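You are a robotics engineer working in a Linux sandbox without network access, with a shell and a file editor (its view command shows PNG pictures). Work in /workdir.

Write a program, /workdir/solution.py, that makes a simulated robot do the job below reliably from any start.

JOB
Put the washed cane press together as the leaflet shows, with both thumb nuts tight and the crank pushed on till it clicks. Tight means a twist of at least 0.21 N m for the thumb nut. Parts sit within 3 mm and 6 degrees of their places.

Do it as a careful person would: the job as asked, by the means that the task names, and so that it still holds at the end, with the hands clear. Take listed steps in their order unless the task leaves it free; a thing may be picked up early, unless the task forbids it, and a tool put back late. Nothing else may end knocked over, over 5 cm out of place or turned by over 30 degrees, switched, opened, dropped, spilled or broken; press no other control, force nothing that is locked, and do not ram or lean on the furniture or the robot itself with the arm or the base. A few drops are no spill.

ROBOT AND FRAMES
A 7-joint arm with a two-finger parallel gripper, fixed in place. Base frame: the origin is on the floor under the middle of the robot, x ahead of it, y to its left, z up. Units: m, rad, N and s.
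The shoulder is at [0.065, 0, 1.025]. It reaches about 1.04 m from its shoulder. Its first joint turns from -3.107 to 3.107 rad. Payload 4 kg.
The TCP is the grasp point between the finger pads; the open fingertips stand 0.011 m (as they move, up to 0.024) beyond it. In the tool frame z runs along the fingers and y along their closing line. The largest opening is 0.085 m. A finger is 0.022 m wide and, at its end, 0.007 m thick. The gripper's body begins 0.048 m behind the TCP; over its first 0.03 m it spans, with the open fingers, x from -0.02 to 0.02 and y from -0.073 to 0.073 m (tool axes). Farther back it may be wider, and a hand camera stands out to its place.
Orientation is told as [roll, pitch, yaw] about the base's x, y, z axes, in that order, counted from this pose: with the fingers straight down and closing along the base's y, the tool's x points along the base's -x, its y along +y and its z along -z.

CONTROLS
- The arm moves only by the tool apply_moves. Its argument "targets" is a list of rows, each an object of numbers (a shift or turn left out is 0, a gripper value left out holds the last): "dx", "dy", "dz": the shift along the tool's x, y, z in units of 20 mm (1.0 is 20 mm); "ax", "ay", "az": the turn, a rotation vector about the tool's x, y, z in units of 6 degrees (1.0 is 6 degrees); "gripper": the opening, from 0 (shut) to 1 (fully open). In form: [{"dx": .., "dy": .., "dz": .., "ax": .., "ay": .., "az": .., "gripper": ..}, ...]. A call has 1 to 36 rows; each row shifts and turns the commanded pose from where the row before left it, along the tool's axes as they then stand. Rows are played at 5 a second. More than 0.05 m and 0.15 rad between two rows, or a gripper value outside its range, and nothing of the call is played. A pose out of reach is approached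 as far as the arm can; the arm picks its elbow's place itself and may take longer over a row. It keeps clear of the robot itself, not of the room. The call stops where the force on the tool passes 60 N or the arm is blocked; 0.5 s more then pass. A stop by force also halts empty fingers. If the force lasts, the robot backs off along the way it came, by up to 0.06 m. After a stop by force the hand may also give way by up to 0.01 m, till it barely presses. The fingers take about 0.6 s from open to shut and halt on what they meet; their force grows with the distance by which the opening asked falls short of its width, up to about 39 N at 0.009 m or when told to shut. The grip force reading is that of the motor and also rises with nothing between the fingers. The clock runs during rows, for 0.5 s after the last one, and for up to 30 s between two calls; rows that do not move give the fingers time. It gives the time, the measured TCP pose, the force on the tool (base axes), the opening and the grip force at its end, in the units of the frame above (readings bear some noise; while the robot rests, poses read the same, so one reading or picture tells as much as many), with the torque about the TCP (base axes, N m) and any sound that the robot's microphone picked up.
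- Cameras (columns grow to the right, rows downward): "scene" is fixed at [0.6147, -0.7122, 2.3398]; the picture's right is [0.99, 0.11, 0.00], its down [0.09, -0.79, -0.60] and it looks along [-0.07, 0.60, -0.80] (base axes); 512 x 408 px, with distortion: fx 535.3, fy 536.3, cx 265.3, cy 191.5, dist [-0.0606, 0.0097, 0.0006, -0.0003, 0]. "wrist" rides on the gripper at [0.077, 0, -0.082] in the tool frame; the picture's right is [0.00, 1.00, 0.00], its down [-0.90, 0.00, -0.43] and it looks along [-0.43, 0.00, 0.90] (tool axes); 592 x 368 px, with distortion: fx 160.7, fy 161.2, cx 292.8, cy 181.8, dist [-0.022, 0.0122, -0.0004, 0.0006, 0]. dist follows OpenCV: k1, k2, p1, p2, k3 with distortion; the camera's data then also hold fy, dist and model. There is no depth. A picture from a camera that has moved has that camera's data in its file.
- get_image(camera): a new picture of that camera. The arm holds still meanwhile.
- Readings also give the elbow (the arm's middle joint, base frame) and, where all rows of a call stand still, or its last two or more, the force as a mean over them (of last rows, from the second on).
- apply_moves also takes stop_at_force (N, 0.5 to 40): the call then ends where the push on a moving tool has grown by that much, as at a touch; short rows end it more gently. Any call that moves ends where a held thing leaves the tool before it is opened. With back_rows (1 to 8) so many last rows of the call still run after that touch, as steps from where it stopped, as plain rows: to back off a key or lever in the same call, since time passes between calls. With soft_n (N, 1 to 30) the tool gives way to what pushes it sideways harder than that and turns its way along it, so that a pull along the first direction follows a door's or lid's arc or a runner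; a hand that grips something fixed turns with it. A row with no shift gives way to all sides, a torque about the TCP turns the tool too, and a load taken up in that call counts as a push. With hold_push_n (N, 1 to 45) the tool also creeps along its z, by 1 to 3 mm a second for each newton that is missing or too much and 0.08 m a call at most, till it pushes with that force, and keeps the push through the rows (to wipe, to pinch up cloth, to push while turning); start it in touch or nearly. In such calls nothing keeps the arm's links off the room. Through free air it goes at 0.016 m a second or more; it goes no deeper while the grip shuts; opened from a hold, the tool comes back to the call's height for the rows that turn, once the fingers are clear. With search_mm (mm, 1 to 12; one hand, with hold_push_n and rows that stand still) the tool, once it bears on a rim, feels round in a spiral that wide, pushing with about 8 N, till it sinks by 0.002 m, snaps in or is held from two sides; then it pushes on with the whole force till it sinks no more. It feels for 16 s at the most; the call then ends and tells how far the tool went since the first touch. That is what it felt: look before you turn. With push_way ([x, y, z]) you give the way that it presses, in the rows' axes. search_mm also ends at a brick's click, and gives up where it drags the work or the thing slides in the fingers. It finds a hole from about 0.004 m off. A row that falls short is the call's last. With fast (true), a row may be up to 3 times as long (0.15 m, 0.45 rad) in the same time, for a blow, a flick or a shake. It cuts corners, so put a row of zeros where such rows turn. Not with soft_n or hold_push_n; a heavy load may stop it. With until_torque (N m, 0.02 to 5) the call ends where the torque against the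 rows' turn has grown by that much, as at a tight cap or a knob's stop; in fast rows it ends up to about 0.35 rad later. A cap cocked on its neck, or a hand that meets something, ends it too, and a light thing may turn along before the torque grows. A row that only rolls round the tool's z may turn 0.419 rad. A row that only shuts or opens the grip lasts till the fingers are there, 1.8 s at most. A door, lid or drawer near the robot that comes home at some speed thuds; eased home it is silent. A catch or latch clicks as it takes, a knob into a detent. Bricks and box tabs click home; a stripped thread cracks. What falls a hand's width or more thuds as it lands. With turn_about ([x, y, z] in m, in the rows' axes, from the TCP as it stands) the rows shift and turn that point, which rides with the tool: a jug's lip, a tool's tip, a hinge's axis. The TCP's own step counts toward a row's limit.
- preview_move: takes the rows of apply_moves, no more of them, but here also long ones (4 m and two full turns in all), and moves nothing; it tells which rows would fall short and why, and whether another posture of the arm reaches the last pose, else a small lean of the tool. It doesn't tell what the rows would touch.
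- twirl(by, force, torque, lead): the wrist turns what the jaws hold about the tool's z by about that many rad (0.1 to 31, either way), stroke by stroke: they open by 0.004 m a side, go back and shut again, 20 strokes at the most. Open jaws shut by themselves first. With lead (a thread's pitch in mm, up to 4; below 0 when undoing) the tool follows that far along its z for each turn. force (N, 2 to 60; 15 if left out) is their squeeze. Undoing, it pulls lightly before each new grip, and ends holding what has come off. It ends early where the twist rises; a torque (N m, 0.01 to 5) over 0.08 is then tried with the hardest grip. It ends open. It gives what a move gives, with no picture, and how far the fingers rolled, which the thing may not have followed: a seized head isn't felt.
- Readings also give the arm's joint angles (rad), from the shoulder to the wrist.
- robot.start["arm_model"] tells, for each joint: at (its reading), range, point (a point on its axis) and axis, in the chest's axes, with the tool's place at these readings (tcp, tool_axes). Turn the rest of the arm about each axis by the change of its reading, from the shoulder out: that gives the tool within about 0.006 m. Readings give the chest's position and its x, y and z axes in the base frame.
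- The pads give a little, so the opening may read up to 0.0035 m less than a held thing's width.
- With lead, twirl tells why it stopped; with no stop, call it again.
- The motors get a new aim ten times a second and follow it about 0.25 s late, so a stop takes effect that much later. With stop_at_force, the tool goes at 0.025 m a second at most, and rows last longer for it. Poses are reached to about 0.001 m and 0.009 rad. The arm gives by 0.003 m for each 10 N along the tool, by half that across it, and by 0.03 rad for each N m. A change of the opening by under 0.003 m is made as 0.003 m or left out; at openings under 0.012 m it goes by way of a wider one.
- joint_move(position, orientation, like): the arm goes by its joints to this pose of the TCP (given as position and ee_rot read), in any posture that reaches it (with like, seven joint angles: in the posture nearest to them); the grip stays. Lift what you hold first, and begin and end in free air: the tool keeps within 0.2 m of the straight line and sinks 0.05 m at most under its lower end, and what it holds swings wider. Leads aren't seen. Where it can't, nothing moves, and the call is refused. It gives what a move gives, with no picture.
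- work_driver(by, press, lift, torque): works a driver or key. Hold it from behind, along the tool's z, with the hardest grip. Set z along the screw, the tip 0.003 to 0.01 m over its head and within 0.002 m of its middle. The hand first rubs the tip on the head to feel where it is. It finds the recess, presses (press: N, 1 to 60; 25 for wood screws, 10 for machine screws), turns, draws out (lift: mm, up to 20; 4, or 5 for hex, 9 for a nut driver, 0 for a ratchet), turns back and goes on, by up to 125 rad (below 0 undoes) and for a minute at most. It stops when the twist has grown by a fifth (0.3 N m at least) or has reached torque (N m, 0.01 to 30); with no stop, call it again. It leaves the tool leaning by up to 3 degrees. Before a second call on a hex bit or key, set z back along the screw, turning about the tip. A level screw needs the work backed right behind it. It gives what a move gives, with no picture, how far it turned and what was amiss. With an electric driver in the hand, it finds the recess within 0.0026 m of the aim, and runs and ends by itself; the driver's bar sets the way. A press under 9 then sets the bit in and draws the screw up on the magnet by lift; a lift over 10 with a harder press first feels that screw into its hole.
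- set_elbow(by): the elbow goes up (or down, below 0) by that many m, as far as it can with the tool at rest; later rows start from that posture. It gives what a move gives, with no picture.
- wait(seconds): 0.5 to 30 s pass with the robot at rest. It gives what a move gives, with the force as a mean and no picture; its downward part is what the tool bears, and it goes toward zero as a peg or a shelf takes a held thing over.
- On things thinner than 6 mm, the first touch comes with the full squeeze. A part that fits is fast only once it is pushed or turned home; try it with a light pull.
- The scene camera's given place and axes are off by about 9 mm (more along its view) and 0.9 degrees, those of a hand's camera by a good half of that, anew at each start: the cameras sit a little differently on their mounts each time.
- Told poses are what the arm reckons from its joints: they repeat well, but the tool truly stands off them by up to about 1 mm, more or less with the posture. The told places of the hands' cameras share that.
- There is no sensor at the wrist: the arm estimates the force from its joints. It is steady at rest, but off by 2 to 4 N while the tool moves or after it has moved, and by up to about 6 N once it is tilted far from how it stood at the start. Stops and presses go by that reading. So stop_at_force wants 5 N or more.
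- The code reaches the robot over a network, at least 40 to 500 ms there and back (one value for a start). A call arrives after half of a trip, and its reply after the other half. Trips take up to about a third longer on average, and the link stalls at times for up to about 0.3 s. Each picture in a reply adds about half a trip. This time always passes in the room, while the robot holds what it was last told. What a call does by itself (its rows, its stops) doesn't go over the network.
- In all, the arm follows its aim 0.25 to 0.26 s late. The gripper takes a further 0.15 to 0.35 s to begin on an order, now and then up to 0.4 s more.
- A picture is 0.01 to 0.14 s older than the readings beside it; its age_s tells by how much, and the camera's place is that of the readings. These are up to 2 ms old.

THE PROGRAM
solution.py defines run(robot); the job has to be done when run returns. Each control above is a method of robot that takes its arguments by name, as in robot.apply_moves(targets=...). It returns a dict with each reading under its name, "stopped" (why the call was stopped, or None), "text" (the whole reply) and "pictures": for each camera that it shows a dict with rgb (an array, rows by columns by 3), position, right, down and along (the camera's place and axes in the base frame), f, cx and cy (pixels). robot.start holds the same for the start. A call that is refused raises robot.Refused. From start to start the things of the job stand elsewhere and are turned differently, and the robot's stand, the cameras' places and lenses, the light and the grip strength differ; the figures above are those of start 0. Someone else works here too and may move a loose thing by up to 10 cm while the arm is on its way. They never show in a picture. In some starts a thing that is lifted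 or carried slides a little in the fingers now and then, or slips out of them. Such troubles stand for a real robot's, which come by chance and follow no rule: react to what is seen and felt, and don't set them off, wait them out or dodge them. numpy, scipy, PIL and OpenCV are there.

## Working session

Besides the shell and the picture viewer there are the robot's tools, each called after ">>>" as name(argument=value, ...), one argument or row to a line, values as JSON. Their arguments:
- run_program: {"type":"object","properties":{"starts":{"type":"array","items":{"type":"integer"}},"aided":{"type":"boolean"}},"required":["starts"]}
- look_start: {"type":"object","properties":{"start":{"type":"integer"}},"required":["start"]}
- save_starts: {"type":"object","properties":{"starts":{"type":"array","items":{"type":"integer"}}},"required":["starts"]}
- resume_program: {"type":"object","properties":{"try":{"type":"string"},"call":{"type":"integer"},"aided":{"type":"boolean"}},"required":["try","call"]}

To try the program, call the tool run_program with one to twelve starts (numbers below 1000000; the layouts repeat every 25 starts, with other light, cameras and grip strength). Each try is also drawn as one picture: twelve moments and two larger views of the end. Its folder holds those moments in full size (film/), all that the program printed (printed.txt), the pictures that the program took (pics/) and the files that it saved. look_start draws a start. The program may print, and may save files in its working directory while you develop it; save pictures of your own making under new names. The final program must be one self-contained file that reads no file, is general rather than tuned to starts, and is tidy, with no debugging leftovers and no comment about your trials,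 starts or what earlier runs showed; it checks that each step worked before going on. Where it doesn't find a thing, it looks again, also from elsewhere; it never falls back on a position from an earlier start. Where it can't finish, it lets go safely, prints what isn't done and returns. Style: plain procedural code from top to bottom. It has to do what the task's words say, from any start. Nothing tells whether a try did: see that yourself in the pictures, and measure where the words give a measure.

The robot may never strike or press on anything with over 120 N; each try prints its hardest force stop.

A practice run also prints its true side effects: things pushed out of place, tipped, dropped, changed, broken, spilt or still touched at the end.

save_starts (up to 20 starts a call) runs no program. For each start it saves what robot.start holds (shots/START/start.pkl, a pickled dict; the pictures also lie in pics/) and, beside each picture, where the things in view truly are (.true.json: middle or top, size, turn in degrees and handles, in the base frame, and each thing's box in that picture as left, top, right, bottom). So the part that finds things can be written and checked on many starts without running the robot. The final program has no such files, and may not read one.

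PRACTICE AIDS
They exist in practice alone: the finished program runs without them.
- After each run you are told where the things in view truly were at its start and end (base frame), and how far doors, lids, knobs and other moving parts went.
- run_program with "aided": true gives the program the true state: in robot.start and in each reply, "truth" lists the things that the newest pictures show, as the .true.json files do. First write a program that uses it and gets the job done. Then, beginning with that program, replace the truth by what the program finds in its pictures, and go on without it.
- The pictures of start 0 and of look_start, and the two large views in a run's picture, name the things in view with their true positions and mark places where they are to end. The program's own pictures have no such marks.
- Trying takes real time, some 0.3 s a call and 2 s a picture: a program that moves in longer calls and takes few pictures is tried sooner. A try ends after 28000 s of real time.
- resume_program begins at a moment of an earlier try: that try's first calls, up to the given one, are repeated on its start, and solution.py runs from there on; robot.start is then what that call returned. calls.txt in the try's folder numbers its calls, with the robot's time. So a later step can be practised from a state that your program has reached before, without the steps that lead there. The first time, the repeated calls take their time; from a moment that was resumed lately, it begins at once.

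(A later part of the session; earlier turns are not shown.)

```bash
cd /workdir; cat src/a_shapes.py src/b_hand.py src/c_vision.py
```

```text
"""Puts the cane press together in the leaflet's order.

Every thing is a set of convex solids. Its pose comes from fitting the edges of these solids to the hand
camera's pictures; the same solids serve to plan grips and paths that touch nothing else.
Poses are 4 x 4 matrices in m. The press frame's axes: x to the crank side, y to the back, z up from the table.
"""
from functools import lru_cache
from itertools import product
from types import SimpleNamespace

import cv2
import numpy as np
from numpy.linalg import inv, norm
from scipy.spatial import ConvexHull
from scipy.spatial.transform import Rotation

MM = 0.001
PI = np.pi
X, Y, Z = np.eye(3)
W = SimpleNamespace()       # what is known of the robot and the table at present


# ---------------------------------------------------------------- poses and solids

def pose(place=(0, 0, 0), turn=(0, 0, 0)):
    """A pose from a place and a rotation vector or matrix."""
    T = np.eye(4)
    T[:3, 3] = place
    T[:3, :3] = turn if np.ndim(turn) == 2 else Rotation.from_rotvec(turn).as_matrix()
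    return T


def spin(turn):
    return pose(turn=turn)


def carry(T, points):
    return np.asarray(points) @ T[:3, :3].T + T[:3, 3]


def turn_of(T):
    return Rotation.from_matrix(T[:3, :3]).as_rotvec()


def apart(A, B):
    """Distance and angle between two poses."""
    return norm(A[:3, 3] - B[:3, 3]), norm(turn_of(inv(A) @ B))


def nudged(T, step, about):
    """T shifted by step[:3] and turned by step[3:] about a point, all in the outer axes."""
    return pose(about + step[:3], step[3:]) @ pose(-about) @ T


def box(x0, x1, y0, y1, z0, z1):
    return np.array(list(product((x0, x1), (y0, y1), (z0, z1))), float)


def lathe(axis, profile, centre=(0, 0), sides=28):
    """A solid of revolution about an axis (0, 1, 2) from (height, radius) pairs."""
    turns = np.arange(sides) * 2 * PI / sides
    points = [(h, centre[0] + r * np.cos(t), centre[1] + r * np.sin(t)) for h, r in profile for t in turns]
    return np.roll(points, axis, axis=1)


def tray(x, y, height, wall):
    return [box(-x, x, -y, y, 0, wall), box(-x, wall - x, -y, y, wall, height), box(x - wall, x, -y, y, wall, height),
            box(wall - x, x - wall, -y, wall - y, wall, height), box(wall - x, x - wall, y - wall, y, wall, height)]


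def depths(model, points):
    """How far each point lies outside each solid (negative inside)."""
    return np.maximum.reduceat(points @ model.planes[:, :3].T + model.planes[:, 3], model.first, axis=1)


def make_model(solids_mm, spacing=2.0):
    """Face planes of the solids, and points along their free edges with direction and the two face normals."""
    solids = [np.asarray(s, float) * MM for s in solids_mm]
    planes, first, edges = [], [], []
    for k, corners in enumerate(solids):
        hull = ConvexHull(corners)
        first.append(len(planes))
        planes += list(np.unique(hull.equations.round(7), axis=0))
        for i, side in product(range(len(hull.simplices)), range(3)):
            j = hull.neighbors[i, side]
            if j > i and hull.equations[i, :3] @ hull.equations[j, :3] < 0.9999:
                ends = corners[np.delete(hull.simplices[i], side)]
                edges.append((k, ends[0], ends[1] - ends[0], hull.equations[[i, j], :3]))
    owner, start, run, normals = (np.array(column) for column in zip(*edges))
    corners = np.vstack(solids)
    model = SimpleNamespace(solids=solids, corners=corners, planes=np.array(planes), first=np.array(first),
                            middle=(corners.min(0) + corners.max(0)) / 2, half=np.ptp(corners, axis=0) / 2)
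    model.radius = norm(corners - model.middle, axis=1).max()
    length = norm(run, axis=1)
    count = np.maximum(1, np.round(length / (spacing * MM)).astype(int))
    e = np.repeat(np.arange(len(edges)), count)
    points = start[e] + run[e] * np.concatenate([(np.arange(n) + 0.5) / n for n in count])[:, None]
    along, normals = run[e] / length[e, None], normals[e]
    free = np.ones(len(points), bool)
    for k in (0, 1):
        beyond = np.cross(along, normals[:, k])
        beyond *= np.sign((beyond * normals[:, 1 - k]).sum(1))[:, None]
        outside = depths(model, points + 2e-4 * beyond - 1e-4 * normals[:, k])
        outside[np.arange(len(points)), owner[e]] = 1
        free &= outside.min(1) > 0
    model.points, model.along, model.normals = points[free], along[free], normals[free]
    model.length = (length / count)[e][free]
    model.sharp = (model.normals[:, 0] * model.normals[:, 1]).sum(1) < 0.8
    return model


def gap(first, A, second, B):
    """About how far two models stand apart at the poses A and B; below zero they overlap."""
    least = 0.03
    for model, other, T in ((first, second, inv(A) @ B), (second, first, inv(B) @ A)):
        points = carry(T, other.points)
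        points = points[(np.abs(points - model.middle) < model.half + least).all(1)]
        least = depths(model, points).min(initial=least)
    return least


def is_hidden(model, eye, points):
    """Whether the solids block the line from the eye to each point (model axes)."""
    height = model.planes[:, :3] @ eye + model.planes[:, 3] + 5e-5
    slope = (points - eye) @ model.planes[:, :3].T
    slope[np.abs(slope) < 1e-12] = 1e-12
    meet = -height / slope
    enter = np.maximum.reduceat(np.where(slope < 0, meet, 0), model.first, axis=1)
    leave = np.minimum.reduceat(np.where(slope > 0, meet, 1), model.first, axis=1)
    return (np.maximum(enter, 0) < np.minimum(leave, 1)).any(1)


# ---------------------------------------------------------------- the press and its parts (sizes in mm)

BASE_TOP, SLOT_FOOT, CHEEK_TOP, STUD_TOP = 10, 108, 198, 223
STUDS = [(55, 28), (-55, -28)]


def frame_solids():
    solids = [box(-85, 85, -130, 75, 0, BASE_TOP), box(-30, 30, -119, -115, BASE_TOP, BASE_TOP + 4.5),
              box(-30, 30, 58, 62, BASE_TOP, BASE_TOP + 4.5)]
    post = [(8.6, SLOT_FOOT), (42, SLOT_FOOT), (42, CHEEK_TOP), (11.5, CHEEK_TOP), (8.6, CHEEK_TOP - 5)]
    for side in (1, -1):
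        solids.append(box(49 * side, 61 * side, -42, 42, BASE_TOP, SLOT_FOOT))
        solids += [[(x * side, y * end, z) for x in (49, 61) for y, z in post] for end in (1, -1)]
    return solids + [lathe(2, [(CHEEK_TOP, 3.7), (STUD_TOP, 3.7)], stud, 12) for stud in STUDS]


def roller_solids(radius, shaft_end):
    return [lathe(0, [(-41, radius), (41, radius)]), lathe(0, [(-47, 10), (47, 10)], sides=16),
            lathe(0, [(-68, 8), (shaft_end, 8)], sides=16)]


def block_solids():
    flange = [(11.5, 2.5), (11.5, 34), (10.5, 34), (7.7, 31), (7.7, 5.5), (10.5, 2.5)]
    return [[(x * side, y, z) for y in (-14, 14) for x, z in flange] for side in (1, -1)] + [
        box(-7.7, 7.7, -7.5, 7.5, 0, 37)]


MODELS = {
    "frame": make_model(frame_solids(), 3),
    "pan": make_model(tray(46.5, 85, 32, 1.5) + [box(-45, 45, -30.6, -28.8, 1.5, 22)], 3),
    "strainer": make_model(tray(42.5, 25, 25, 2.5) + [box(-11.5, 11.5, -2.5, 2.5, 2.5, 52)]),
    "drive roller": make_model(roller_solids(24, 76) + [
        np.vstack([box(76, 91, -6.2, 6.2, -6.2, 6.2), box(94, 95, -3.5, 3.5, -3.5, 3.5)])], 2.5),
    "block": make_model(block_solids(), 1.5),
    "pressure roller": make_model(roller_solids(23, 68), 2.5),
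    "yoke": make_model([box(-70, 70, -42, 42, 0, 8), box(-20.5, 20.5, -6.3, 6.3, 8, 32.5),
                        box(50, 60, -7.3, 7.3, -22, 0), box(-60, -50, -7.3, 7.3, -22, 0)]
                       + [lathe(2, [(8, 5), (8.2, 5)], stud, 16) for stud in STUDS], 2.5),
    "nut": make_model([lathe(2, [(2.5, 15.8), (18, 15.8)], sides=24), lathe(2, [(0, 10), (2.5, 10)], sides=16),
                       lathe(2, [(18, 3.9), (18.2, 3.9)], sides=12)], 1.5),
    "crank": make_model([lathe(0, [(0, 13), (27.5, 13)], sides=24), box(21, 27.3, 0, 93, -7.5, 7.5),
                         lathe(0, [(27.3, 8.5), (33, 12.5), (92, 12.5), (98, 8.5)], (82, 0), 20)]),
    "cradle": make_model([box(-50, 50, -85, 85, 0, 9)] + [box(x - 4, x + 4, y - 3, y + 3, 9, 18)
                                                        for x in (-30, 30) for y in (-69, -26, 26, 69)], 4),
    "yoke rest": make_model([box(-35, 35, -45, 45, 0, 6), box(-35, 35, -34, -26, 6, 24), box(-35, 35, 26, 34, 6, 24)], 3),
}


# ---------------------------------------------------------------- the hand (tool axes, mm)

FULL_OPEN = 0.085


def tip_of(opening):
    """How far the fingertips stand beyond the TCP; they swing on links."""
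    return np.sqrt(0.0571 ** 2 - (opening / 2 - 0.0049) ** 2) - 0.0325


@lru_cache
def hand_model(opening, whole=True):
    """The fingers and the gripper's body; if whole, also the cameras and the wrist."""
    half, tip = opening / 2 / MM, tip_of(opening) / MM
    solids = []
    for s in (1, -1):
        solids.append(box(-11, 11, s * half, s * (half + 7.5), tip - 38, tip))
        solids.append([(x, s * y, z) for x in (-11, 11) for y, z in
                       ((half + 7, tip - 6), (half + 12, tip - 12), (half + 15, tip - 38), (half + 7, tip - 38))])
        solids.append([(x, s * y, z) for x in (-19.5, 19.5) for y, z in
                       ((half + 2, tip - 39), (half + 14, tip - 37), (half + 31, tip - 58), (half / 3 + 59, -78),
                        (45, -100), (8, -100), (8, -82), (half + 2, tip - 48))])
    solids += [box(-31, 31, -38, 38, -100, -68), lathe(2, [(-145, 39), (-88, 39)], sides=12)]
    if whole:
        solids += [box(30, 100, -15, 15, -112, -80), box(30, 80, -46, 46, -168, -138), box(-60, -30, -15, 15, -140, -95),
                   lathe(2, [(-360, 46), (-145, 46)], sides=12)]
    return make_model(solids, 4 if whole else 50)


def pad_model():
    """The edges of the two open finger pads that show clearly in the hand camera."""
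    model = make_model([box(-10.5, 9.1, s * 45.3, s * 50.7, -25.1, 10.2) for s in (1, -1)]
                       + [box(-10.5, 8.7, s * 42.55, s * 45.3, -25.1, 10.2) for s in (1, -1)], 1)
    x, y, z = model.points.T / MM
    clear = np.where(np.abs(y) > 45.2, x > 9, (np.abs(y) < 42.6) & (x < 8.5) & (z > -24.6))
    for field in ("points", "along", "normals", "length", "sharp"):
        setattr(model, field, getattr(model, field)[clear])
    return model


# ---------------------------------------------------------------- pictures

OPPONENT = np.array([[0.58, 0.58, 0.58], [1.4, -1.4, 0], [0.8, 0.8, -1.6]], np.float32)


def make_view(picture, tool=None, opening=None):
    """A picture with its camera's data; tool and opening are given for the hand camera."""
    axes = Rotation.from_matrix(np.column_stack([picture["right"], picture["down"], picture["along"]]))
    told = pose(picture["position"], axes.as_matrix())
    rgb = cv2.GaussianBlur(np.asarray(picture["rgb"], np.float32), (0, 0), 0.6)
    view = SimpleNamespace(rgb=rgb, camera=told, tool=tool, opening=opening, hand=[],
                           focal=np.array([picture["f"], picture.get("fy", picture["f"])]),
                           centre=np.array([picture["cx"], picture["cy"]]),
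                           dist=np.array(picture.get("dist", np.zeros(5)), float))
    if tool is not None:
        view.camera = tool @ W.mount
        view.hand = [(hand_model(round(opening, 3), False), tool)]
    grey = table_grey(rgb)
    view.balanced = rgb / (grey if tool is None or W.tint is None else W.tint * grey.mean())
    view.contrast = (view.balanced * 150) @ OPPONENT.T
    view.colours = {}
    return view


def table_grey(rgb):
    """The colour of the grey table: the middle of the picture's dull, fairly bright pixels."""
    spots = rgb[::3, ::3].reshape(-1, 3) + 1
    spots = spots[spots.min(1) > 0.8 * np.median(spots.min(1))]
    grey = np.median(spots, axis=0)
    for _ in range(3):
        tint = np.ptp(spots / grey, axis=1) / (spots / grey).mean(1)
        grey = np.median(spots[tint <= np.median(tint)], axis=0)
    return grey.astype(np.float32)


def ramp(value, low, high):
    return np.clip((value - low) / (high - low), 0, 1)


def colour_map(view, colour):
    """How well each pixel has this colour, from 0 to 1."""
    if colour not in view.colours:
        r, g, b = np.moveaxis(view.balanced, 2, 0) + 0.03
        top, low = np.maximum(np.maximum(r, g), b), np.minimum(np.minimum(r, g), b)
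        strength = (top - low) / top
        hue = (g - b) / np.maximum(r - b, 0.02)
        warm = ramp(strength, 0.2, 0.35) * ramp(r / top, 0.9, 0.98)
        view.colours[colour] = {
            "green": lambda: ramp(g / np.maximum(r, b), 1.08, 1.2),
            "red": lambda: warm * ramp(hue, 0.24, 0.14) * ramp(r / g, 1.4, 1.7),
            "brown": lambda: warm * ramp(hue, 0.08, 0.16) * ramp(hue, 0.5, 0.4),
            "wood": lambda: warm * ramp(hue, 0.33, 0.43) * ramp(hue, 0.72, 0.62),
            "brass": lambda: warm * ramp(hue, 0.5, 0.6) * ramp(strength, 0.42, 0.58),
            "black": lambda: ramp(top, 0.68, 0.5) * ramp(strength, 0.35, 0.2),
            "steel": lambda: ramp(top, 0.3, 0.5) * ramp(strength, 0.3, 0.18),
        }[colour]().astype(np.float32)
    return view.colours[colour]


def pixels(view, points, camera=None):
    seen = carry(inv(view.camera if camera is None else camera), points)
    depth = np.maximum(seen[..., 2], 1e-3)
    x, y = seen[..., 0] / depth, seen[..., 1] / depth
    k1, k2, p1, p2, k3 = view.dist
    r = np.minimum(x * x + y * y, 6)
    gain = 1 + r * (k1 + r * (k2 + r * k3))
    return np.stack([x * gain + 2 * p1 * x * y + p2 * (r + 2 * x * x),
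                     y * gain + p1 * (r + 2 * y * y) + 2 * p2 * x * y], -1) * view.focal + view.centre


def sample(image, spots):
    spots = np.clip(spots, -1e4, 1e4).astype(np.float32)
    return cv2.remap(image, spots[..., 0], spots[..., 1], cv2.INTER_LINEAR, borderMode=cv2.BORDER_REPLICATE)


def in_sight(view, points, blockers):
    """Which points lie inside the picture with neither the hand nor a blocker in front of them."""
    spots = pixels(view, points)
    shown = ((spots > 3) & (spots < np.array(view.rgb.shape[1::-1]) - 4)).all(1)
    shown &= (points - view.camera[:3, 3]) @ view.camera[:3, 2] > 0.01
    for model, T in view.hand + list(blockers):
        if shown.any():
            back = inv(T)
            shown[shown] = ~is_hidden(model, carry(back, view.camera[:3, 3]), carry(back, points[shown]))
    return shown


def outline(view, model, T, blockers=()):
    """The edge points that show: in model axes, in the picture, their normals there, and their weights."""
    eye = carry(inv(T), view.camera[:3, 3])
    facing = (model.normals * (eye - model.points)[:, None]).sum(2) > 0
    shown = np.flatnonzero((facing[:, 0] != facing[:, 1]) | (facing[:, 0] & model.sharp))
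    shown = shown[in_sight(view, carry(T, model.points[shown]), [(model, T), *blockers])]
    points = model.points[shown]
    spots = pixels(view, carry(T, points))
    run = pixels(view, carry(T, points + model.along[shown] * model.length[shown, None])) - spots
    size = norm(run, axis=1) + 1e-9
    return points, spots, run[:, ::-1] * [1, -1] / size[:, None], np.minimum(size, 4)


def edges_near(view, spots, normals, reach):
    """For each spot the offset along its normal to the likeliest edge, and that edge's clearness."""
    steps = np.arange(-np.ceil(2 * reach) - 2, np.ceil(2 * reach) + 3) / 2
    line = spots[:, None] + steps[:, None] * normals[:, None]
    along = (normals[:, ::-1] * [1, -1])[:, None]
    profile = sum(sample(view.contrast, line + k * along) for k in (-1.2, 0, 1.2)) / 3
    slope = norm(profile[:, 2:] - profile[:, :-2], axis=2)
    left, mid, right = slope[:, :-2], slope[:, 1:-1], slope[:, 2:]
    peak = (mid >= left) & (mid > right)
    offset = np.where(peak, steps[2:-2] + 0.25 * (left - right) / np.minimum(left - 2 * mid + right, -1e-6), 0)
    clear = peak * mid ** 2 / (mid ** 2 + 80)
    best = (np.sqrt(mid) * clear * np.exp(-2 * (offset / reach) ** 2)).argmax(1)
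    rows = np.arange(len(spots))
    return offset[rows, best], clear[rows, best]


def fit_edges(sights_at, slack, reaches):
    """Least squares of model edges on picture edges.

    sights_at(x) lists (view, camera pose, model, model pose, blockers) for the unknowns x, which start at zero
    and are expected to stay within about slack. Returns x.
    """
    x = np.zeros(len(slack))
    free = np.flatnonzero(slack)
    stiffness = 1 / np.square(np.asarray(slack)[free])
    for reach in reaches:
        marks = []
        for view, camera, model, T, blockers in sights_at(x):
            view.camera = camera
            points, spots, normals, weights = outline(view, model, T, blockers)
            offsets, clear = edges_near(view, spots, normals, reach) if len(points) else (weights, weights)
            marks.append((points, spots + normals * offsets[:, None], normals, weights * clear))

        def misses(at):
            return np.concatenate([((pixels(view, carry(T, points), camera) - spots) * normals).sum(1)
                                   for (view, camera, _, T, _), (points, spots, normals, _) in zip(sights_at(at), marks)])

        miss = misses(x)
        slopes = np.column_stack([(misses(x + 1e-5 * np.eye(len(x))[k]) - miss) / 1e-5 for k in free])
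        weights = np.concatenate([mark[3] for mark in marks]) / 4
        step = np.zeros(len(free))
        for _ in range(5):
            trust = slopes.T * (weights / (1 + ((miss + slopes @ step) / (0.25 * reach)) ** 2))
            step = -np.linalg.solve(trust @ slopes + np.diag(stiffness), trust @ miss + stiffness * x[free])
        x[free] += step
    return x


def edge_support(views, model, T, blockers=()):
    """The share of the outline that lies on an edge in the pictures, and the outline's length in pixels."""
    found = total = 0
    for view in views:
        points, spots, normals, weights = outline(view, model, T, blockers)
        if len(points):
            offsets, clear = edges_near(view, spots, normals, 2.5)
            found += (weights * clear * np.exp(-offsets ** 2)).sum()
            total += weights.sum()
    return found / max(total, 20), total


def refine(views, model, T, slack, blockers=(), reaches=(3, 2, 1.5, 1.5), axes=np.eye(3), about=None):
    """The pose near T that fits best. slack: expected shifts and turns along and about the given axes."""
    about = carry(T, model.middle) if about is None else about

    def moved(x):
        return nudged(T, np.concatenate([axes @ x[:3], axes @ x[3:]]), about)

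    def sights_at(x):
        at = moved(x)
        return [(view, view.camera, model, at, blockers) for view in views]

    return moved(fit_edges(sights_at, slack, reaches))


def edge_field(contrast, blur):
    """Edge directions as doubled angles, so that both sides of a line count alike and clutter cancels."""
    smooth = cv2.GaussianBlur(contrast, (0, 0), blur)
    gx, gy = (cv2.Sobel(smooth, cv2.CV_32F, *order) * blur / 4 for order in ((1, 0), (0, 1)))
    xx, yy, xy = (gx * gx).sum(2), (gy * gy).sum(2), (gx * gy).sum(2)
    return np.dstack([xx - yy, 2 * xy]) / (xx + yy + 60)[..., None]


def slide(views, model, T, shifts, blockers=()):
    """How well the outline would lie on edges after each of these small shifts."""
    score, total = np.zeros(len(shifts)), 0
    for view in views:
        points, _, normals, weights = outline(view, model, T, blockers)
        if len(points):
            if not hasattr(view, "field"):
                view.field = edge_field(view.contrast, 0.7)
            some = slice(None, None, 1 + len(points) // 120)
            doubled = np.column_stack([normals[:, 0] ** 2 - normals[:, 1] ** 2, 2 * normals[:, 0] * normals[:, 1]])
            field = sample(view.field, pixels(view, carry(T, points[some]) + shifts[:, None]))
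            score += (field * doubled[some]).sum(2) @ weights[some] * weights.sum() / weights[some].sum()
            total += weights.sum()
    return score / max(total, 20)


def shift_grid(span, step, first=X, second=Y):
    steps = np.arange(-round(span / step), round(span / step) + 1) * step
    return np.array([a * first + b * second for a, b in product(steps, steps)])


def best_fit(views, model, starts, shifts, slack, blockers=(), keep=3, **how):
    """Slides the model from each start pose, refines the most promising and returns the best supported."""
    tried = []
    for T in starts:
        score = slide(views, model, T, shifts, blockers)
        tried.append((score.max(), pose(shifts[score.argmax()]) @ T))
    tried.sort(key=lambda pair: -pair[0])
    fits = [refine(views, model, T, slack, blockers, **how) for _, T in tried[:keep]]
    return max(fits, key=lambda T: edge_support(views, model, T, blockers)[0])
```

```bash
cd /workdir; cat src/d_arm.py src/e_find.py
```

```text
# ---------------------------------------------------------------- the arm

SHOULDER = np.array([0.06, 0, 1.025])
UPPER_ARM, FOREARM, WRIST, LONGEST = 0.4208, 0.3143, 0.3095, 0.728
DOWN = np.diag([-1.0, 1, -1])
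FLIP = np.diag([-1.0, -1, 1])


def bearing(place):
    return np.arctan2(place[1] - SHOULDER[1], place[0] - SHOULDER[0])


def heading(angle):
    return np.array([np.cos(angle), np.sin(angle), 0])


def upright(place, yaw):
    """The tool pointing down, with its camera on the side that yaw points to."""
    return pose(place, Rotation.from_rotvec((yaw + PI) * Z).as_matrix() @ DOWN)


def posture(T):
    """Joint angles that reach T with the elbow straight up, or None."""
    wrist = T[:3, 3] - WRIST * T[:3, 2] - SHOULDER
    out = np.hypot(wrist[0], wrist[1])
    span = np.hypot(out, wrist[2])
    if not 0.25 < span < LONGEST or out < 0.14:
        return None
    swing = np.arctan2(wrist[1], wrist[0])
    elbow = np.arccos((span ** 2 - UPPER_ARM ** 2 - FOREARM ** 2) / (2 * UPPER_ARM * FOREARM))
    lift = np.arctan2(out, wrist[2]) - np.arctan2(FOREARM * np.sin(elbow), UPPER_ARM + FOREARM * np.cos(elbow))
    rest = Rotation.from_euler("ZY", [swing, lift + elbow]).as_matrix().T @ T[:3, :3] @ FLIP
    side = 1 if rest[0, 2] > 0 else -1
    twist, roll = np.arctan2(side * rest[1, 2], side * rest[0, 2]), np.arctan2(side * rest[2, 1], -side * rest[2, 0])
    bend = side * np.arccos(np.clip(rest[2, 2], -1, 1))
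    return np.array([swing, lift, 0, elbow, -twist, bend, -roll]) if abs(bend) < 1.99 and abs(roll) < 2.97 else None


def tool_at(joints):
    T = pose(SHOULDER, joints[0] * Z) @ spin(joints[1] * Y) @ pose(UPPER_ARM * Z, -joints[2] * Z)
    T = T @ spin(joints[3] * Y) @ pose(FOREARM * Z, -joints[4] * Z) @ spin(joints[5] * Y)
    return T @ pose(WRIST * Z, -joints[6] * Z) @ spin(FLIP)


def within_reach(T):
    """T, drawn toward the shoulder's axis as far as the arm's length asks."""
    wrist = T[:3, 3] - WRIST * T[:3, 2] - SHOULDER
    excess = np.hypot(wrist[0], wrist[1]) - np.sqrt(max((LONGEST - 0.002) ** 2 - wrist[2] ** 2, 0.04))
    return pose(-max(excess, 0) * heading(np.arctan2(wrist[1], wrist[0]))) @ T


def note(reply):
    W.reply = reply
    W.tool = pose(reply["position"], Rotation.from_euler("xyz", reply["ee_rot"]).as_matrix() @ DOWN)
    W.opening = reply["opening"]
    return reply


def between(A, B, share):
    return pose(A[:3, 3] + share * (B[:3, 3] - A[:3, 3]), A[:3, :3]) @ spin(share * turn_of(inv(A) @ B))


def line(A, B, step, turn=0.12):
    """Evenly spaced poses after A, up to B."""
    distance, angle = apart(A, B)
    count = int(np.ceil(max(distance / step, angle / turn, 1)))
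    return [between(A, B, (k + 1) / count) for k in range(count)]


def play(poses, **options):
    """Moves the tool through the poses; tells whether it got to the end."""
    rows = []
    for A, B in zip([W.tool] + poses, poses):
        step = inv(A) @ B
        values = [*step[:3, 3] / 0.02, *turn_of(step) / np.radians(6)]
        rows.append(dict(zip(("dx", "dy", "dz", "ax", "ay", "az"), map(float, values))))
    for k in range(0, len(rows), 36):
        if note(W.robot.apply_moves(targets=rows[k:k + 36], **options))["stopped"]:
            return False
    return True


def go(*goals, step=0.03, **options):
    """Straight lines through the goals."""
    return play([T for A, B in zip((W.tool,) + goals, goals) for T in line(A, B, step)], **options)


def set_fingers(opening):
    rows = [{"gripper": float(np.clip(opening / FULL_OPEN, 0, 1))}] + [{"dz": 0.0}] * 3
    return note(W.robot.apply_moves(targets=rows))


def swing_to(T):
    angles = Rotation.from_matrix(T[:3, :3] @ DOWN).as_euler("xyz")
    note(W.robot.joint_move(position=T[:3, 3].tolist(), orientation=angles.tolist(), like=posture(T).tolist()))


def settle(goal):
    """Goes to a nearby pose in free air and takes out what the arm falls short by."""
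    for _ in range(3):
        go(goal, step=0.01)
        distance, angle = apart(W.tool, goal)
        if distance < 0.0006 and angle < 0.006:
            return


def look():
    note(W.robot.wait(seconds=0.5))
    return make_view(W.robot.get_image(camera="wrist")["pictures"]["wrist"], W.tool, W.opening)


# ---------------------------------------------------------------- finding things on the table

CELL = 0.004
GRID = np.moveaxis(np.mgrid[-0.25:1.0:CELL, -0.9:1.0:CELL], 0, -1)
LEVEL = np.zeros(3)


def looks(colour, solids, period, lies=(LEVEL,), lift=0.0):
    """How a thing shows: its colour and the solids that have it, the yaw after which it looks the same,
    the turns in which it can lie, and how high its usual support is."""
    return SimpleNamespace(colour=colour, solids=solids, period=period, lies=lies, lift=lift)


LOOKS = {
    "frame": looks("green", [0], 2 * PI),
    "yoke": looks("green", [0], PI, (LEVEL, 0.5 * X, -0.5 * X)),
    "strainer": looks("red", [0, 1, 2, 3, 4], PI),
    "crank": looks("brown", [2], 2 * PI),
    "pan": looks("steel", [0], 2 * PI),
    "pressure roller": looks("black", [0], PI, lift=0.009),
    "drive roller": looks("steel", [0], 2 * PI, lift=0.009),
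    "block": looks("brass", [0, 1, 2], PI),
    "nut": looks("black", [0], 0.1),
    "cradle": looks("wood", [0], PI),
    "yoke rest": looks("wood", [0], PI),
}


def lying(kind, turn, spot=(0, 0), yaw=0.0):
    """The pose of a thing that lies on the table, turned so, with its middle over the spot."""
    model, T = MODELS[kind], spin(yaw * Z) @ spin(turn)
    foot = carry(T, model.corners)[:, 2].min()
    return pose([*(spot - carry(T, model.middle)[:2]), W.table - foot]) @ T


def top_view(views, height, blockers):
    """The pictures laid out on a level plane, averaged over those that show each spot."""
    points = np.dstack([GRID, np.full(GRID.shape[:2], height)])
    coarse = cv2.resize(points, None, fx=1 / 3, fy=1 / 3)
    total, weights = 1e-3, 1e-3
    for view in views:
        shown = in_sight(view, coarse.reshape(-1, 3), blockers).reshape(coarse.shape[:2]).astype(np.float32)
        shown = cv2.resize(cv2.erode(shown, np.ones((3, 3))), points.shape[1::-1])
        weight = (shown / np.square(points - view.camera[:3, 3]).sum(2) ** 2)[..., None]
        total, weights = total + weight * sample(view.balanced, pixels(view, points)), weights + weight
    balanced = (total / weights).astype(np.float32)
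    return SimpleNamespace(balanced=balanced, colours={}, field=edge_field(150 * balanced @ OPPONENT.T, 0.8))


def footprint(solids, T, origin, shape):
    """The cells that the solids cover, seen from above; origin is the place of the first cell."""
    mask = np.zeros(shape, np.uint8)
    for corners in solids:
        spots = (carry(T, corners)[:, :2] - origin)[:, ::-1] / CELL * 16
        cv2.fillConvexPoly(mask, cv2.convexHull(spots.round().astype(np.int32)), 255, cv2.LINE_AA, 4)
    return mask.astype(np.float32) / 255


def likely_spots(top, kind, turn, allowed, count):
    """The poses at which the thing's colour and outline match the top view best."""
    model, shows = MODELS[kind], LOOKS[kind]
    half = int(model.radius / CELL) + 4
    yaws = np.arange(0, min(shows.period, 2 * PI) - 0.01, min(0.008 / model.radius, 0.3))
    scores = []
    for yaw in yaws:
        place = (lying(kind, turn, yaw=yaw), -half * CELL, (2 * half + 1,) * 2)
        whole, tinted = footprint(model.solids, *place), footprint([model.solids[k] for k in shows.solids], *place)
        edges = edge_field(np.dstack([whole * 200] * 3), 0.8)
        colours = tinted / tinted.sum()
        if shows.colour != "steel":
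            ring = cv2.dilate(whole, np.ones((7, 7))) - cv2.dilate(whole, np.ones((3, 3)))
            colours -= 0.7 * ring / ring.sum()
        scores.append(cv2.filter2D(colour_map(top, shows.colour), -1, colours) + 1.5 * sum(
            cv2.filter2D(top.field[..., k], -1, edges[..., k]) for k in (0, 1)) / norm(edges, axis=2).sum())
    best, which, found = np.max(scores, 0) * allowed, np.argmax(scores, 0), []
    for _ in range(count):
        cell = np.unravel_index(best.argmax(), best.shape)
        found.append((best[cell], GRID[cell], yaws[which[cell]]))
        best[norm(GRID - GRID[cell], axis=2) < max(0.02, 0.4 * model.radius)] = 0
    return found


def colour_fill(views, kind, T, blockers):
    """How well the thing's inside has its colour in the pictures."""
    shows = LOOKS[kind]
    mixer = np.random.default_rng(0)
    points = carry(T, np.vstack([0.2 * corners.mean(0) + 0.8 * mixer.dirichlet([1.5 / len(corners)] * len(corners), 60) @ corners
                                 for corners in (MODELS[kind].solids[k] for k in shows.solids)]))
    values = [sample(colour_map(view, shows.colour), pixels(view, points)[None])[0][in_sight(view, points, blockers)]
              for view in views]
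    return np.concatenate(values + [[0]]).mean()


def likeness(views, kind, T, blockers=()):
    return edge_support(views, MODELS[kind], T, blockers)[0] * (0.3 + 0.7 * colour_fill(views, kind, T, blockers))


def best_views(views, kind, T, blockers, count):
    points = carry(T, MODELS[kind].points[::5])
    return sorted(views, key=lambda view: -in_sight(view, points, blockers).mean() ** 2
                  / norm(points.mean(0) - view.camera[:3, 3]))[:count]


def fit_near(views, kind, T, blockers, span=0.01, twist=0.12):
    """The best pose of a lying thing near T; also tried end for end, where only details tell its ends apart."""
    model, period = MODELS[kind], LOOKS[kind].period
    twists = [0] if period < 1 else [a + b for a in (0, -twist, twist) for b in np.arange(0, period - 0.1, PI)]
    starts = [nudged(T, np.r_[0, 0, 0, 0, 0, a], carry(T, model.middle)) for a in twists]
    tilt = 0.05 if kind == "yoke" else 0
    slack = [0.005, 0.005, 0.003 if kind == "yoke" or LOOKS[kind].lift else 0.0007, tilt, tilt, 0.15 * (period > 1)]
    return best_fit(views, model, starts, shift_grid(span, 0.0015), slack, blockers)


def solid_things(*but):
    """Model and pose of all that stands on the table or in the press."""
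    return [(MODELS[thing.kind], thing.pose) for thing in W.things
            if thing.pose is not None and thing is not W.held and all(thing is not other for other in but)]


def middle_of(thing):
    return carry(thing.pose, MODELS[thing.kind].middle)


def search(views, things, near=None):
    """Looks for these things in the pictures, anywhere in reach or only round a place, and sets their poses."""
    tops = {}
    region = (norm(GRID - SHOULDER[:2], axis=2) > 0.18) & (norm(GRID - SHOULDER[:2], axis=2) < 0.95)
    region &= norm(GRID - W.frame[:2, 3], axis=2) < 0.75 if near is None else norm(GRID - near[:2], axis=2) < 0.18
    for thing in things:
        thing.pose = None
    for thing in things:
        kind, shows, blockers = thing.kind, LOOKS[thing.kind], solid_things()
        height = 0.03 if MODELS[kind].half[2] > 0.0135 else 0.012
        if height not in tops:
            tops[height] = top_view(views, W.table + height, blockers)
        free = region.astype(np.float32)
        if shows.colour != "wood":
            for other in W.things:
                if other.pose is not None and other is not W.held and LOOKS[other.kind].colour != "wood":
                    free *= 1 - footprint(MODELS[other.kind].solids, other.pose, GRID[0, 0], free.shape)
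        spots = [(score, pose(shows.lift * Z) @ lying(kind, turn, spot, yaw))
                 for turn in shows.lies for score, spot, yaw in likely_spots(tops[height], kind, turn, free, 4)]
        thing.score = 0.3
        for count, (_, T) in enumerate(sorted(spots, key=lambda pair: -pair[0])):
            clearest = best_views(views, kind, T, blockers, 4)
            T = fit_near(clearest, kind, T, blockers)
            score = likeness(clearest, kind, T, blockers)
            if score > thing.score:
                thing.score, thing.pose = score, T
            if thing.score > 0.45 and count + 1 >= len(shows.lies):
                break
```

```bash
cd /workdir; cat src/f_plan.py src/g_work.py; cat dbg.py ex6.py build.py show.py dev.py
```

```text
# ---------------------------------------------------------------- grips and ways

def pinch(point, closing, width, bite, room=16, cost=0.0, way=-Z):
    """A place to hold a part (mm): the point between the pads, their closing line, the part's width there,
    how far beyond the point the fingers may reach along their way, and how much wider they open."""
    return SimpleNamespace(point=np.array(point) * MM, closing=closing, width=width * MM, bite=bite * MM,
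                           opening=min((width + room) * MM, FULL_OPEN), cost=cost, way=way)


def roller_pinches(width):
    return [pinch((0, 0, 0), np.cos(a) * Y + np.sin(a) * Z, width, 12 - 14 * abs(a), 14, abs(a),
                  np.sin(a) * Y - np.cos(a) * Z) for a in (0, 0.2, -0.2, 0.35, -0.35)]


PINCHES = {
    "pan": [pinch((0, -84.2, 22), Y, 1.5, 14, 22), pinch((0, -84.2, 22), Y, 1.5, 8, 16, 0.4),
            pinch((0, -29.7, 14), Y, 1.8, 8, 22, 1),
            pinch((45.7, 0, 22), X, 1.5, 14, 22, 1), pinch((-45.7, 0, 22), X, 1.5, 14, 22, 1)],
    "strainer": [pinch((0, 0, 44), Y, 5, 12), pinch((0, 0, 44), X, 23, 12, cost=0.1)],
    "drive roller": roller_pinches(48),
    "block": [pinch((0, 0, 27), X, 23, 7.5, 14), pinch((0, 0, 24), Y, 28, 10, 14, 1)],
    "pressure roller": roller_pinches(46),
    "yoke": [pinch((0, 0, 22), Y, 12.6, 11), pinch((0, 0, 22), X, 41, 11, cost=0.1)],
    "nut": [pinch((0, 0, 11), heading(k * PI / 6), 31.5, 7, 14) for k in range(6)],
    "crank": [pinch((8.5, 0, 0), Y, 26, 10.5, 14), pinch((55, 82, 0), Y, 25, 10, 14, 2)],
}


def grips_of(kind):
    """Each pinch with the camera on either side and with leans about the closing line; poses in the part's axes."""
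    grips = []
    for spot, side, lean in product(PINCHES[kind], (1, -1), np.radians(np.arange(-48, 49, 6))):
        along = Rotation.from_rotvec(lean * spot.closing).apply(spot.way)
        depth = (spot.bite - 0.011 * abs(np.sin(lean))) / np.cos(lean)
        axes = np.column_stack([np.cross(side * spot.closing, along), side * spot.closing, along])
        grips.append(SimpleNamespace(**vars(spot), pose=pose(spot.point + along * (depth - tip_of(spot.width)), axes)))
    return grips


def lean_of(T):
    return np.arccos(np.clip(-T[2, 2], -1, 1))


def way_up(T, height):
    """Poses from T straight up to the height, drawn in where the arm's length asks."""
    rise = max(height - T[2, 3], 0)
    way = [within_reach(pose(h * Z) @ T) for h in np.linspace(0, rise, 2 + int(rise / 0.03))]
    crowding = 0.36 - norm(way[-1][:2, 3] - SHOULDER[:2])
    if crowding > 0:
        way += line(way[-1], pose(crowding * heading(bearing(way[-1][:3, 3]))) @ way[-1], 0.03)
    return way


def backed_off(T, distance):
    """T moved in the plane of the pads, as steeply upward as that allows."""
    up = Z - T[2, 1] * T[:3, 1]
    return within_reach(pose(distance * up / norm(up)) @ T)


def clearance(model, poses, obstacles):
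    """The least gap between a model at these poses and the obstacles or the table."""
    least = 0.03
    for T in poses:
        corners = carry(T, model.corners)
        least = min(least, corners[:, 2].min() - W.table + 0.002)
        for other, P in obstacles:
            others = carry(P, other.corners)
            if (corners.min(0) < others.max(0) + least).all() and (others.min(0) < corners.max(0) + least).all():
                least = min(least, gap(model, T, other, P))
        if least < 0:
            break
    return least


def strain(T):
    """How awkward a tool pose is for the arm; infinite where the arm can't work."""
    joints = posture(T)
    if joints is None or (T[:3, 3] - WRIST * T[:3, 2])[2] < W.table + 0.24:
        return np.inf
    outward = -T[:3, 2] @ heading(bearing(T[:3, 3]))
    return (lean_of(T) ** 2 + 2 * max(abs(joints[6]) - 2.4, 0) ** 2 + 2 * max(0.35 - abs(joints[5]), 0)
            + 2 * max(0.4 - joints[3], 0) + 0.02 * abs(joints[6]) + 2 * max(outward - 0.3, 0))


def way_gap(T, grip, part, obstacles):
    """The least gap on the way between T and carrying height, with the open hand or with the part in it."""
    way = [T, backed_off(T, 0.015)] + way_up(backed_off(T, 0.03), W.table + 0.31)
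    if any(posture(step) is None for step in way):
        return -1
    model = MODELS[part]
    return min(clearance(hand_model(grip.opening), way[:3], [(model, T @ inv(grip.pose))]) + 0.002,
               clearance(hand_model(grip.width), way[:1], obstacles), clearance(hand_model(grip.opening), way, obstacles))


def plan_grip(thing, seats):
    """The easiest grip that both takes the thing from where it lies and sets it on one of the seats."""
    obstacles, options = solid_things(thing), []
    for grip in grips_of(thing.kind):
        cost = grip.cost + strain(thing.pose @ grip.pose)
        if cost < np.inf:
            options += [(cost + strain(seat @ grip.pose), grip, seat) for seat in seats]
    best, best_cost = None, np.inf
    for cost, grip, seat in sorted(options, key=lambda option: option[0]):
        if cost >= best_cost:
            break
        if not hasattr(grip, "gap"):
            grip.gap = way_gap(thing.pose @ grip.pose, grip, thing.kind, obstacles)
        if grip.gap > 0.001:
            least = min(grip.gap, way_gap(seat @ grip.pose, grip, thing.kind, obstacles))
            cost += 150 * max(0.006 - least, 0)
            if least > 0.001 and cost < best_cost:
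                best, best_cost = (grip, seat), cost
    return best


def travel(goal):
    """Up, across by the joints at a height that clears the press, and down to the goal."""
    corners = hand_model(round(W.opening, 3), False).corners
    if W.held is not None:
        corners = np.vstack([corners, carry(W.in_hand, MODELS[W.held.kind].corners)])
    for height in W.table + np.arange(0.27, 0.47, 0.015):
        up, down = way_up(W.tool, height), way_up(goal, height)
        start = W.reply["joint angles"] if posture(up[-1]) is None else posture(up[-1])
        if min(carry(tool_at(q), corners)[:, 2].min() for q in np.linspace(start, posture(down[-1]), 15)) > W.table + 0.25:
            break
    if W.tool[2, 3] < height - 0.002 or len(up) > 2:
        play(up[1:])
    swing_to(down[-1])
    if apart(down[-1], goal)[0] > 0.002:
        play(down[-2::-1])


# ---------------------------------------------------------------- getting to know the table

CAMERA_MOUNT = pose([0.0769, 0, -0.0815], [-0.3488, -0.349, 1.5428])
KINDS = ("yoke", "strainer", "crank", "pan", "pressure roller", "drive roller", "block", "block", "nut", "nut",
         "cradle", "yoke rest")


def lookout(angle, reach=0.6, height=0.3):
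    return within_reach(upright([*(SHOULDER + reach * heading(angle))[:2], W.table + height], angle))


def frame_in(view):
    """The frame's pose from one picture, and how well its outline is supported there."""
    green = sum(cv2.blur(sample(colour_map(view, "green"), pixels(view, np.dstack(
        [GRID, np.full(GRID.shape[:2], W.table + h)]))), (31, 31)) for h in (0.01, 0.06, 0.11, 0.16))
    green *= (norm(GRID - SHOULDER[:2], axis=2) < 0.8) & (GRID[..., 0] > 0.1)
    spot = GRID[np.unravel_index(green.argmax(), green.shape)]
    starts = [pose([*spot, W.table], a * Z) for a in np.radians(np.arange(0, 360, 8))]
    T = best_fit([view], MODELS["frame"], starts, shift_grid(0.1, 0.004), [0.01, 0.01, 0.01, 0, 0, 0.05])
    return T, edge_support([view], MODELS["frame"], T)[0]


def calibrate(views):
    """Finds how the hand camera sits on its mount, and the frame's pose, from pictures that differ by a roll."""
    pads, frame = pad_model(), MODELS["frame"]
    hand = SimpleNamespace(**vars(views[0]))
    hand.contrast, hand.camera, hand.hand = np.max([view.balanced for view in views], 0) * 150 @ OPPONENT.T, W.mount, []
    hand.__dict__.pop("field", None)
    starts = [pose(z * Z) for z in np.arange(-0.011, 0.012, 0.002)]
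    mount = inv(best_fit([hand], pads, starts, shift_grid(0.011, 0.001), [0.003] * 3 + [0] * 3)) @ W.mount
    for view in views:
        view.camera = view.tool @ mount
    starts = [nudged(W.frame, [0, 0, z, 0, 0, a], W.frame[:3, 3]) for z in (-0.01, 0, 0.01) for a in (-0.04, 0, 0.04)]
    first = best_fit(views, frame, starts, shift_grid(0.02, 0.002), [0.01] * 3 + [0, 0, 0.05])

    def sights_at(x):
        camera, T = mount @ pose(x[:3], x[3:6]), nudged(first, x[6:], first[:3, 3])
        return [(view, view.tool @ camera, frame, T, ()) for view in views] + [(hand, camera, pads, np.eye(4), ())]

    x = fit_edges(sights_at, [0.004] * 3 + [0.015] * 3 + [0.01] * 3 + [0.001, 0.001, 0.03], (4, 3, 3, 2, 2, 1.5, 1.5, 1.5))
    W.mount, W.frame = mount @ pose(x[:3], x[3:6]), nudged(first, x[6:], first[:3, 3])
    W.table, W.things[0].pose = W.frame[2, 3], W.frame
    for view in views:
        view.camera = view.tool @ W.mount
    return min(edge_support(views, frame, W.frame)[0], edge_support([hand], pads, np.eye(4))[0])


def find_frame():
    hint, _ = frame_in(make_view(W.robot.start["pictures"]["scene"]))
    for angle in (bearing(hint[:3, 3]), 0.5, -0.2, 1.1, -0.8):
        travel(lookout(angle, 0.5, 0.33))
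        W.frame, support = frame_in(look())
        if support < 0.25:
            continue
        above = within_reach(upright(carry(W.frame, [0, -0.02, 0.3]), bearing(W.frame[:3, 3])))
        views = []
        for roll in (-1.35, -2.7, 0, 1.35, 2.7):
            swing_to(above @ spin(roll * Z))
            views.append(look())
        if calibrate(views) > 0.45:
            tint = np.median([table_grey(view.rgb) for view in views], 0)
            W.tint = tint / tint.mean()
            return views


def sweep(offsets, reach=0.6):
    views = []
    for offset in offsets:
        travel(lookout(bearing(W.frame[:3, 3]) + offset, reach))
        views.append(look())
    return views


# ---------------------------------------------------------------- handling

def see_held(view, wide=True):
    """Measures how the held part sits in the fingers; returns how well its outline is supported."""
    model, blockers = MODELS[W.held.kind], []
    T, axes = view.tool @ W.in_hand, view.tool[:3, :3]
    pads = carry(view.tool, (tip_of(W.opening) - 0.01) * Z)
    starts = [nudged(T, np.r_[0, 0, 0, a * axes[:, 1]], pads) for a in (0, -0.06, 0.06, -0.13, 0.13)]
    T = best_fit([view], model, starts, shift_grid(0.006, 0.001, axes[:, 0], axes[:, 2]),
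                 [0.003, 0.0007, 0.002, 0.02, 0.06, 0.02], blockers, axes=axes, about=pads)
    W.in_hand = inv(view.tool) @ T
    return edge_support([view], model, T)[0]


def see_frame(view):
    """The frame's pose as this picture has it, which cancels the arm's small errors at this posture."""
    blockers = solid_things(W.things[0]) + ([(MODELS[W.held.kind], view.tool @ W.in_hand)] if W.held else [])
    return refine([view], MODELS["frame"], W.frame, [0.001, 0.001, 0.0005, 0, 0, 0.002], blockers, (2, 1.5, 1.5))


def take(thing, seats):
    grip, seat = plan_grip(thing, seats)
    travel(backed_off(thing.pose @ grip.pose, 0.1))
    set_fingers(grip.opening)
    views = []
    for distance in (0.04, None):
        views.append(look())
        thing.pose = fit_near(views, thing.kind, thing.pose, solid_things(thing), 0.006, 0.05)
        if distance:
            go(backed_off(thing.pose @ grip.pose, distance))
    goal = thing.pose @ grip.pose
    settle(backed_off(goal, 0.035))
    go(goal, step=0.005, stop_at_force=10)
    set_fingers(0)
    W.held, W.in_hand = thing, inv(W.tool) @ thing.pose
    go(within_reach(pose(0.04 * Z) @ W.tool), step=0.01)
    see_held(look())
    return grip, seat


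def put(seat, entry):
    """seat: in the frame's axes; entry: how far above it the part first meets its guides."""
    thing = W.held
    travel(within_reach(pose((entry + 0.015) * Z) @ W.frame @ seat @ inv(W.in_hand)))
    for _ in range(2):
        view = look()
        see_held(view)
        frame = see_frame(view)
        goal = frame @ seat @ inv(W.in_hand)
        settle(pose((entry + 0.005) * Z) @ goal)
    near = pose(0.005 * Z) @ goal
    if play(line(W.tool, near, 0.004), stop_at_force=9):
        play(line(W.tool, pose(-0.008 * Z) @ goal, 0.001), stop_at_force=6)
    return goal, frame


def release(opening):
    W.held.pose, W.held = W.tool @ W.in_hand, None
    set_fingers(opening)
    go(backed_off(W.tool, 0.035), step=0.01)
import pickle,copy,base64
np.set_printoptions(suppress=True)
LOG=[]
class Spy:
    def __init__(s,r): s.r=r;s.start=r.start;s.Refused=r.Refused;s.n=0;s.truth={};s.loud=False
    def __getattr__(s,name):
        def call(**k):
            s.n+=1;r=getattr(s.r,name)(**k)
            if name=='get_image':
                s.pic=r['pictures'][k['camera']];s.truth=r.get('truth')
            elif r['stopped'] or name in('twirl',) or 'sound' in r or s.loud:
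                print('  #%d'%s.n,name,{a:b for a,b in k.items() if a not in('targets','like')},'STOP' if r['stopped'] else '',(r['stopped'] or '')[:48],r['force'],{a:b for a,b in r.items() if a not in s.start and a not in('truth','mean force') and not a.startswith(('joints allow','stopped in'))})
            return r
        return call
_look=look
def look():
    v=_look();v.k=len(LOG)
    LOG.append(dict(n=W.robot.n,pic=W.robot.pic,tool=W.tool,opening=W.opening,truth=W.robot.truth,fits=[],mount=W.mount,tint=W.tint,frame=getattr(W,'frame',None),
        things=[(t.kind,t.pose) for t in W.things if t is not W.held],held=(W.held.kind,W.in_hand) if W.held else None))
    return v
def f6(T): return str((T[:3,3]*1e3).round(1).tolist())+str(np.degrees(turn_of(T)).round(1).tolist())
_held=see_held
def see_held(view,*a,**k):
    before=W.in_hand;r=_held(view,*a,**k);LOG[view.k]['fits'].append((W.held.kind,view.tool@W.in_hand))
    print('  held[%d] %s %.2f moved'%(view.k,W.held.kind,r),f6(W.in_hand@inv(before)),'open %.1f'%(W.opening*1e3),W.reply['force']);return r
_frame=see_frame
def see_frame(view,*a,**k):
    r=_frame(view,*a,**k);LOG[view.k]['fits'].append(('frame',r));print('  frame[%d]'%view.k,f6(inv(W.frame)@r));return r
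def state(tag):
    d={k:v for k,v in vars(W).items() if k not in('robot','reply')}
    pickle.dump(d,open(f'state_{W.robot.n}.pkl','wb'));print('== state',tag,W.robot.n,'t',W.reply['t'])
def tell(name):
    for t in W.robot.truth or []:
        if name in t['name']: print('  TRUTH',t['name'],(carry(inv(W.frame),t['centre'])*1e3).round(1),round(t['yaw']-np.degrees(turn_of(W.frame)[2])),t['tilt'],t['foot_top_z'])
def restore(robot,n):
    vars(W).update(pickle.loads(base64.b64decode(STATE)));W.robot=Spy(robot);W.robot.n=n;note(robot.start)
def dump(): pickle.dump(LOG,open('log.pkl','wb'))
def S(x,y,z,turn=LEVEL): return pose(np.array([x,y,z])*MM,turn)
def seats(kind,n):
    if kind=='pan': return [S(0,-28.5,10)],.19
    if kind=='strainer': return [S(0,-85.5,11.5,a*Z) for a in(0,PI)],.031
    if kind=='drive roller': return [S(0,0,116)],.09
    if kind=='block': return [S(55*(1-2*n),0,124,a*Z) for a in(0,PI)],.075
    if kind=='pressure roller': return [S(0,0,169,a*Z)@spin(b*X) for a in(0,PI) for b in(0,.2,-.2,.35,-.35)],.037
    if kind=='yoke': return [S(0,0,198,a*Z) for a in(0,PI)],.026
def run(robot):
  try:
    W.robot=Spy(robot);note(robot.start);W.mount=CAMERA_MOUNT;W.tint=None;W.table=.74;W.held=None
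    W.things=[SimpleNamespace(kind=k,pose=None) for k in('frame',)+KINDS]
    V=find_frame();V+=sweep((-.7,-.35,.3,.6,.95));search(V,W.things[1:]);state('found')
    for kind in('pan','strainer','drive roller','block','pressure roller','yoke'):
        for n,h in enumerate([h for h in W.things if h.kind==kind]):
            ss,entry=seats(kind,n)
            grip,seat=take(h,[W.frame@s for s in ss]);state('held '+kind)
            goal,frame=put(inv(W.frame)@seat,entry);print('  end',f6(inv(frame)@W.tool@W.in_hand),W.reply['force'],W.reply['wrist_torque'])
            look();tell(kind);release(grip.opening);look();tell(kind);state('placed '+kind)
  finally: dump()
import sys,glob,base64
# build.py [extra files]: solution.py = src/*.py + extras (a .pkl is embedded as STATE)
out=''.join(open(f).read() for f in sorted(glob.glob('/workdir/src/*.py')))
for f in sys.argv[1:]: out+='\n\n'+('STATE=%r'%base64.b64encode(open(f,'rb').read()) if f.endswith('.pkl') else open(f).read())
open('/workdir/solution.py','w').write(out)
from dev import *
def vw(l):
    W.mount=l['mount'];W.tint=l['tint'];return make_view(l['pic'],l['tool'],l['opening'])
if __name__=='__main__':
    L=pickle.load(open(glob.glob(f'runs/{sys.argv[1]}*/log.pkl')[0],'rb'));ims=[];lab=[];size=int(sys.argv[2]);cols=int(sys.argv[3])
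    for a in sys.argv[4:]:
        k,half,*kind=a.split(':');l=L[int(k)];v=vw(l)
        items=[(MODELS[n],T) for n,T in l['fits']]
        if kind and kind[0]=='raw': items=[];kind=[]
        if kind and kind[0]=='all': items+=[(MODELS[n],T) for n,T in l['things'] if T is not None];kind=[]
        if kind:
            n=L[min(int(k)+1,len(L)-1)];c=[(MODELS[m],T) for m,T in n['things'] if m.startswith(kind[0]) and T is not None];items=[min(c,key=lambda i:norm(i[1][:3,3]-l['tool'][:3,3]))]
        P=carry(items[0][1],items[0][0].middle) if items and (kind or l['held']) else carry(v.tool,[0,0,.02])
        if int(half)>=250: P=carry(v.camera,[0,0,1])
        ims.append(draw(v,items,P,int(half),size,items));lab.append(k)
    grid(ims,'v/g1.png',cols,lab)
import pickle,json,glob,sys,time
import numpy as np, cv2
def load(*parts):
    g={}
    for f in sorted(glob.glob('/workdir/src/*.py')):
        exec(compile(open(f).read(),f,'exec'),g)
    return g
_g=load();globals().update({k:v for k,v in _g.items() if not k.startswith('__')})
def grid(ims,out,cols,labels=None):
    h=max(i.shape[0] for i in ims);w=max(i.shape[1] for i in ims)
    rows=(len(ims)+cols-1)//cols
    M=np.zeros((rows*h,cols*w,3),np.uint8)
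    for k,i in enumerate(ims):
        i=np.ascontiguousarray(np.clip(i,0,255).astype(np.uint8)[...,::-1])
        if labels: cv2.putText(i,str(labels[k]),(3,16),0,0.5,(255,0,255),2)
        M[k//cols*h:k//cols*h+i.shape[0],k%cols*w:k%cols*w+i.shape[1]]=i
    cv2.imwrite(out,M)
def draw(v,items,P,half,size,blockers=()):
    u=pixels(v,np.array([P],float))[0];s=size/(2*half)
    A=np.array([[s,0,size/2-s*u[0]],[0,s,size/2-s*u[1]]])
    im=np.clip(cv2.warpAffine(v.rgb,A,(size,size),flags=cv2.INTER_CUBIC),0,255).astype(np.uint8)
    for m,T in items:
        p,uv,n,w=outline(v,m,T,blockers)
        for q in uv*s+A[:,2]: cv2.circle(im,(int(q[0]*16),int(q[1]*16)),10,(255,0,255),-1,cv2.LINE_AA,4)
    return im
def truth(s): return json.load(open(f'/workdir/shots/{s%25}/pics/000_scene.true.json'))['things']
NOM=pose([.07688,0,-.0815],[-.3488,-.349,1.5428])
```

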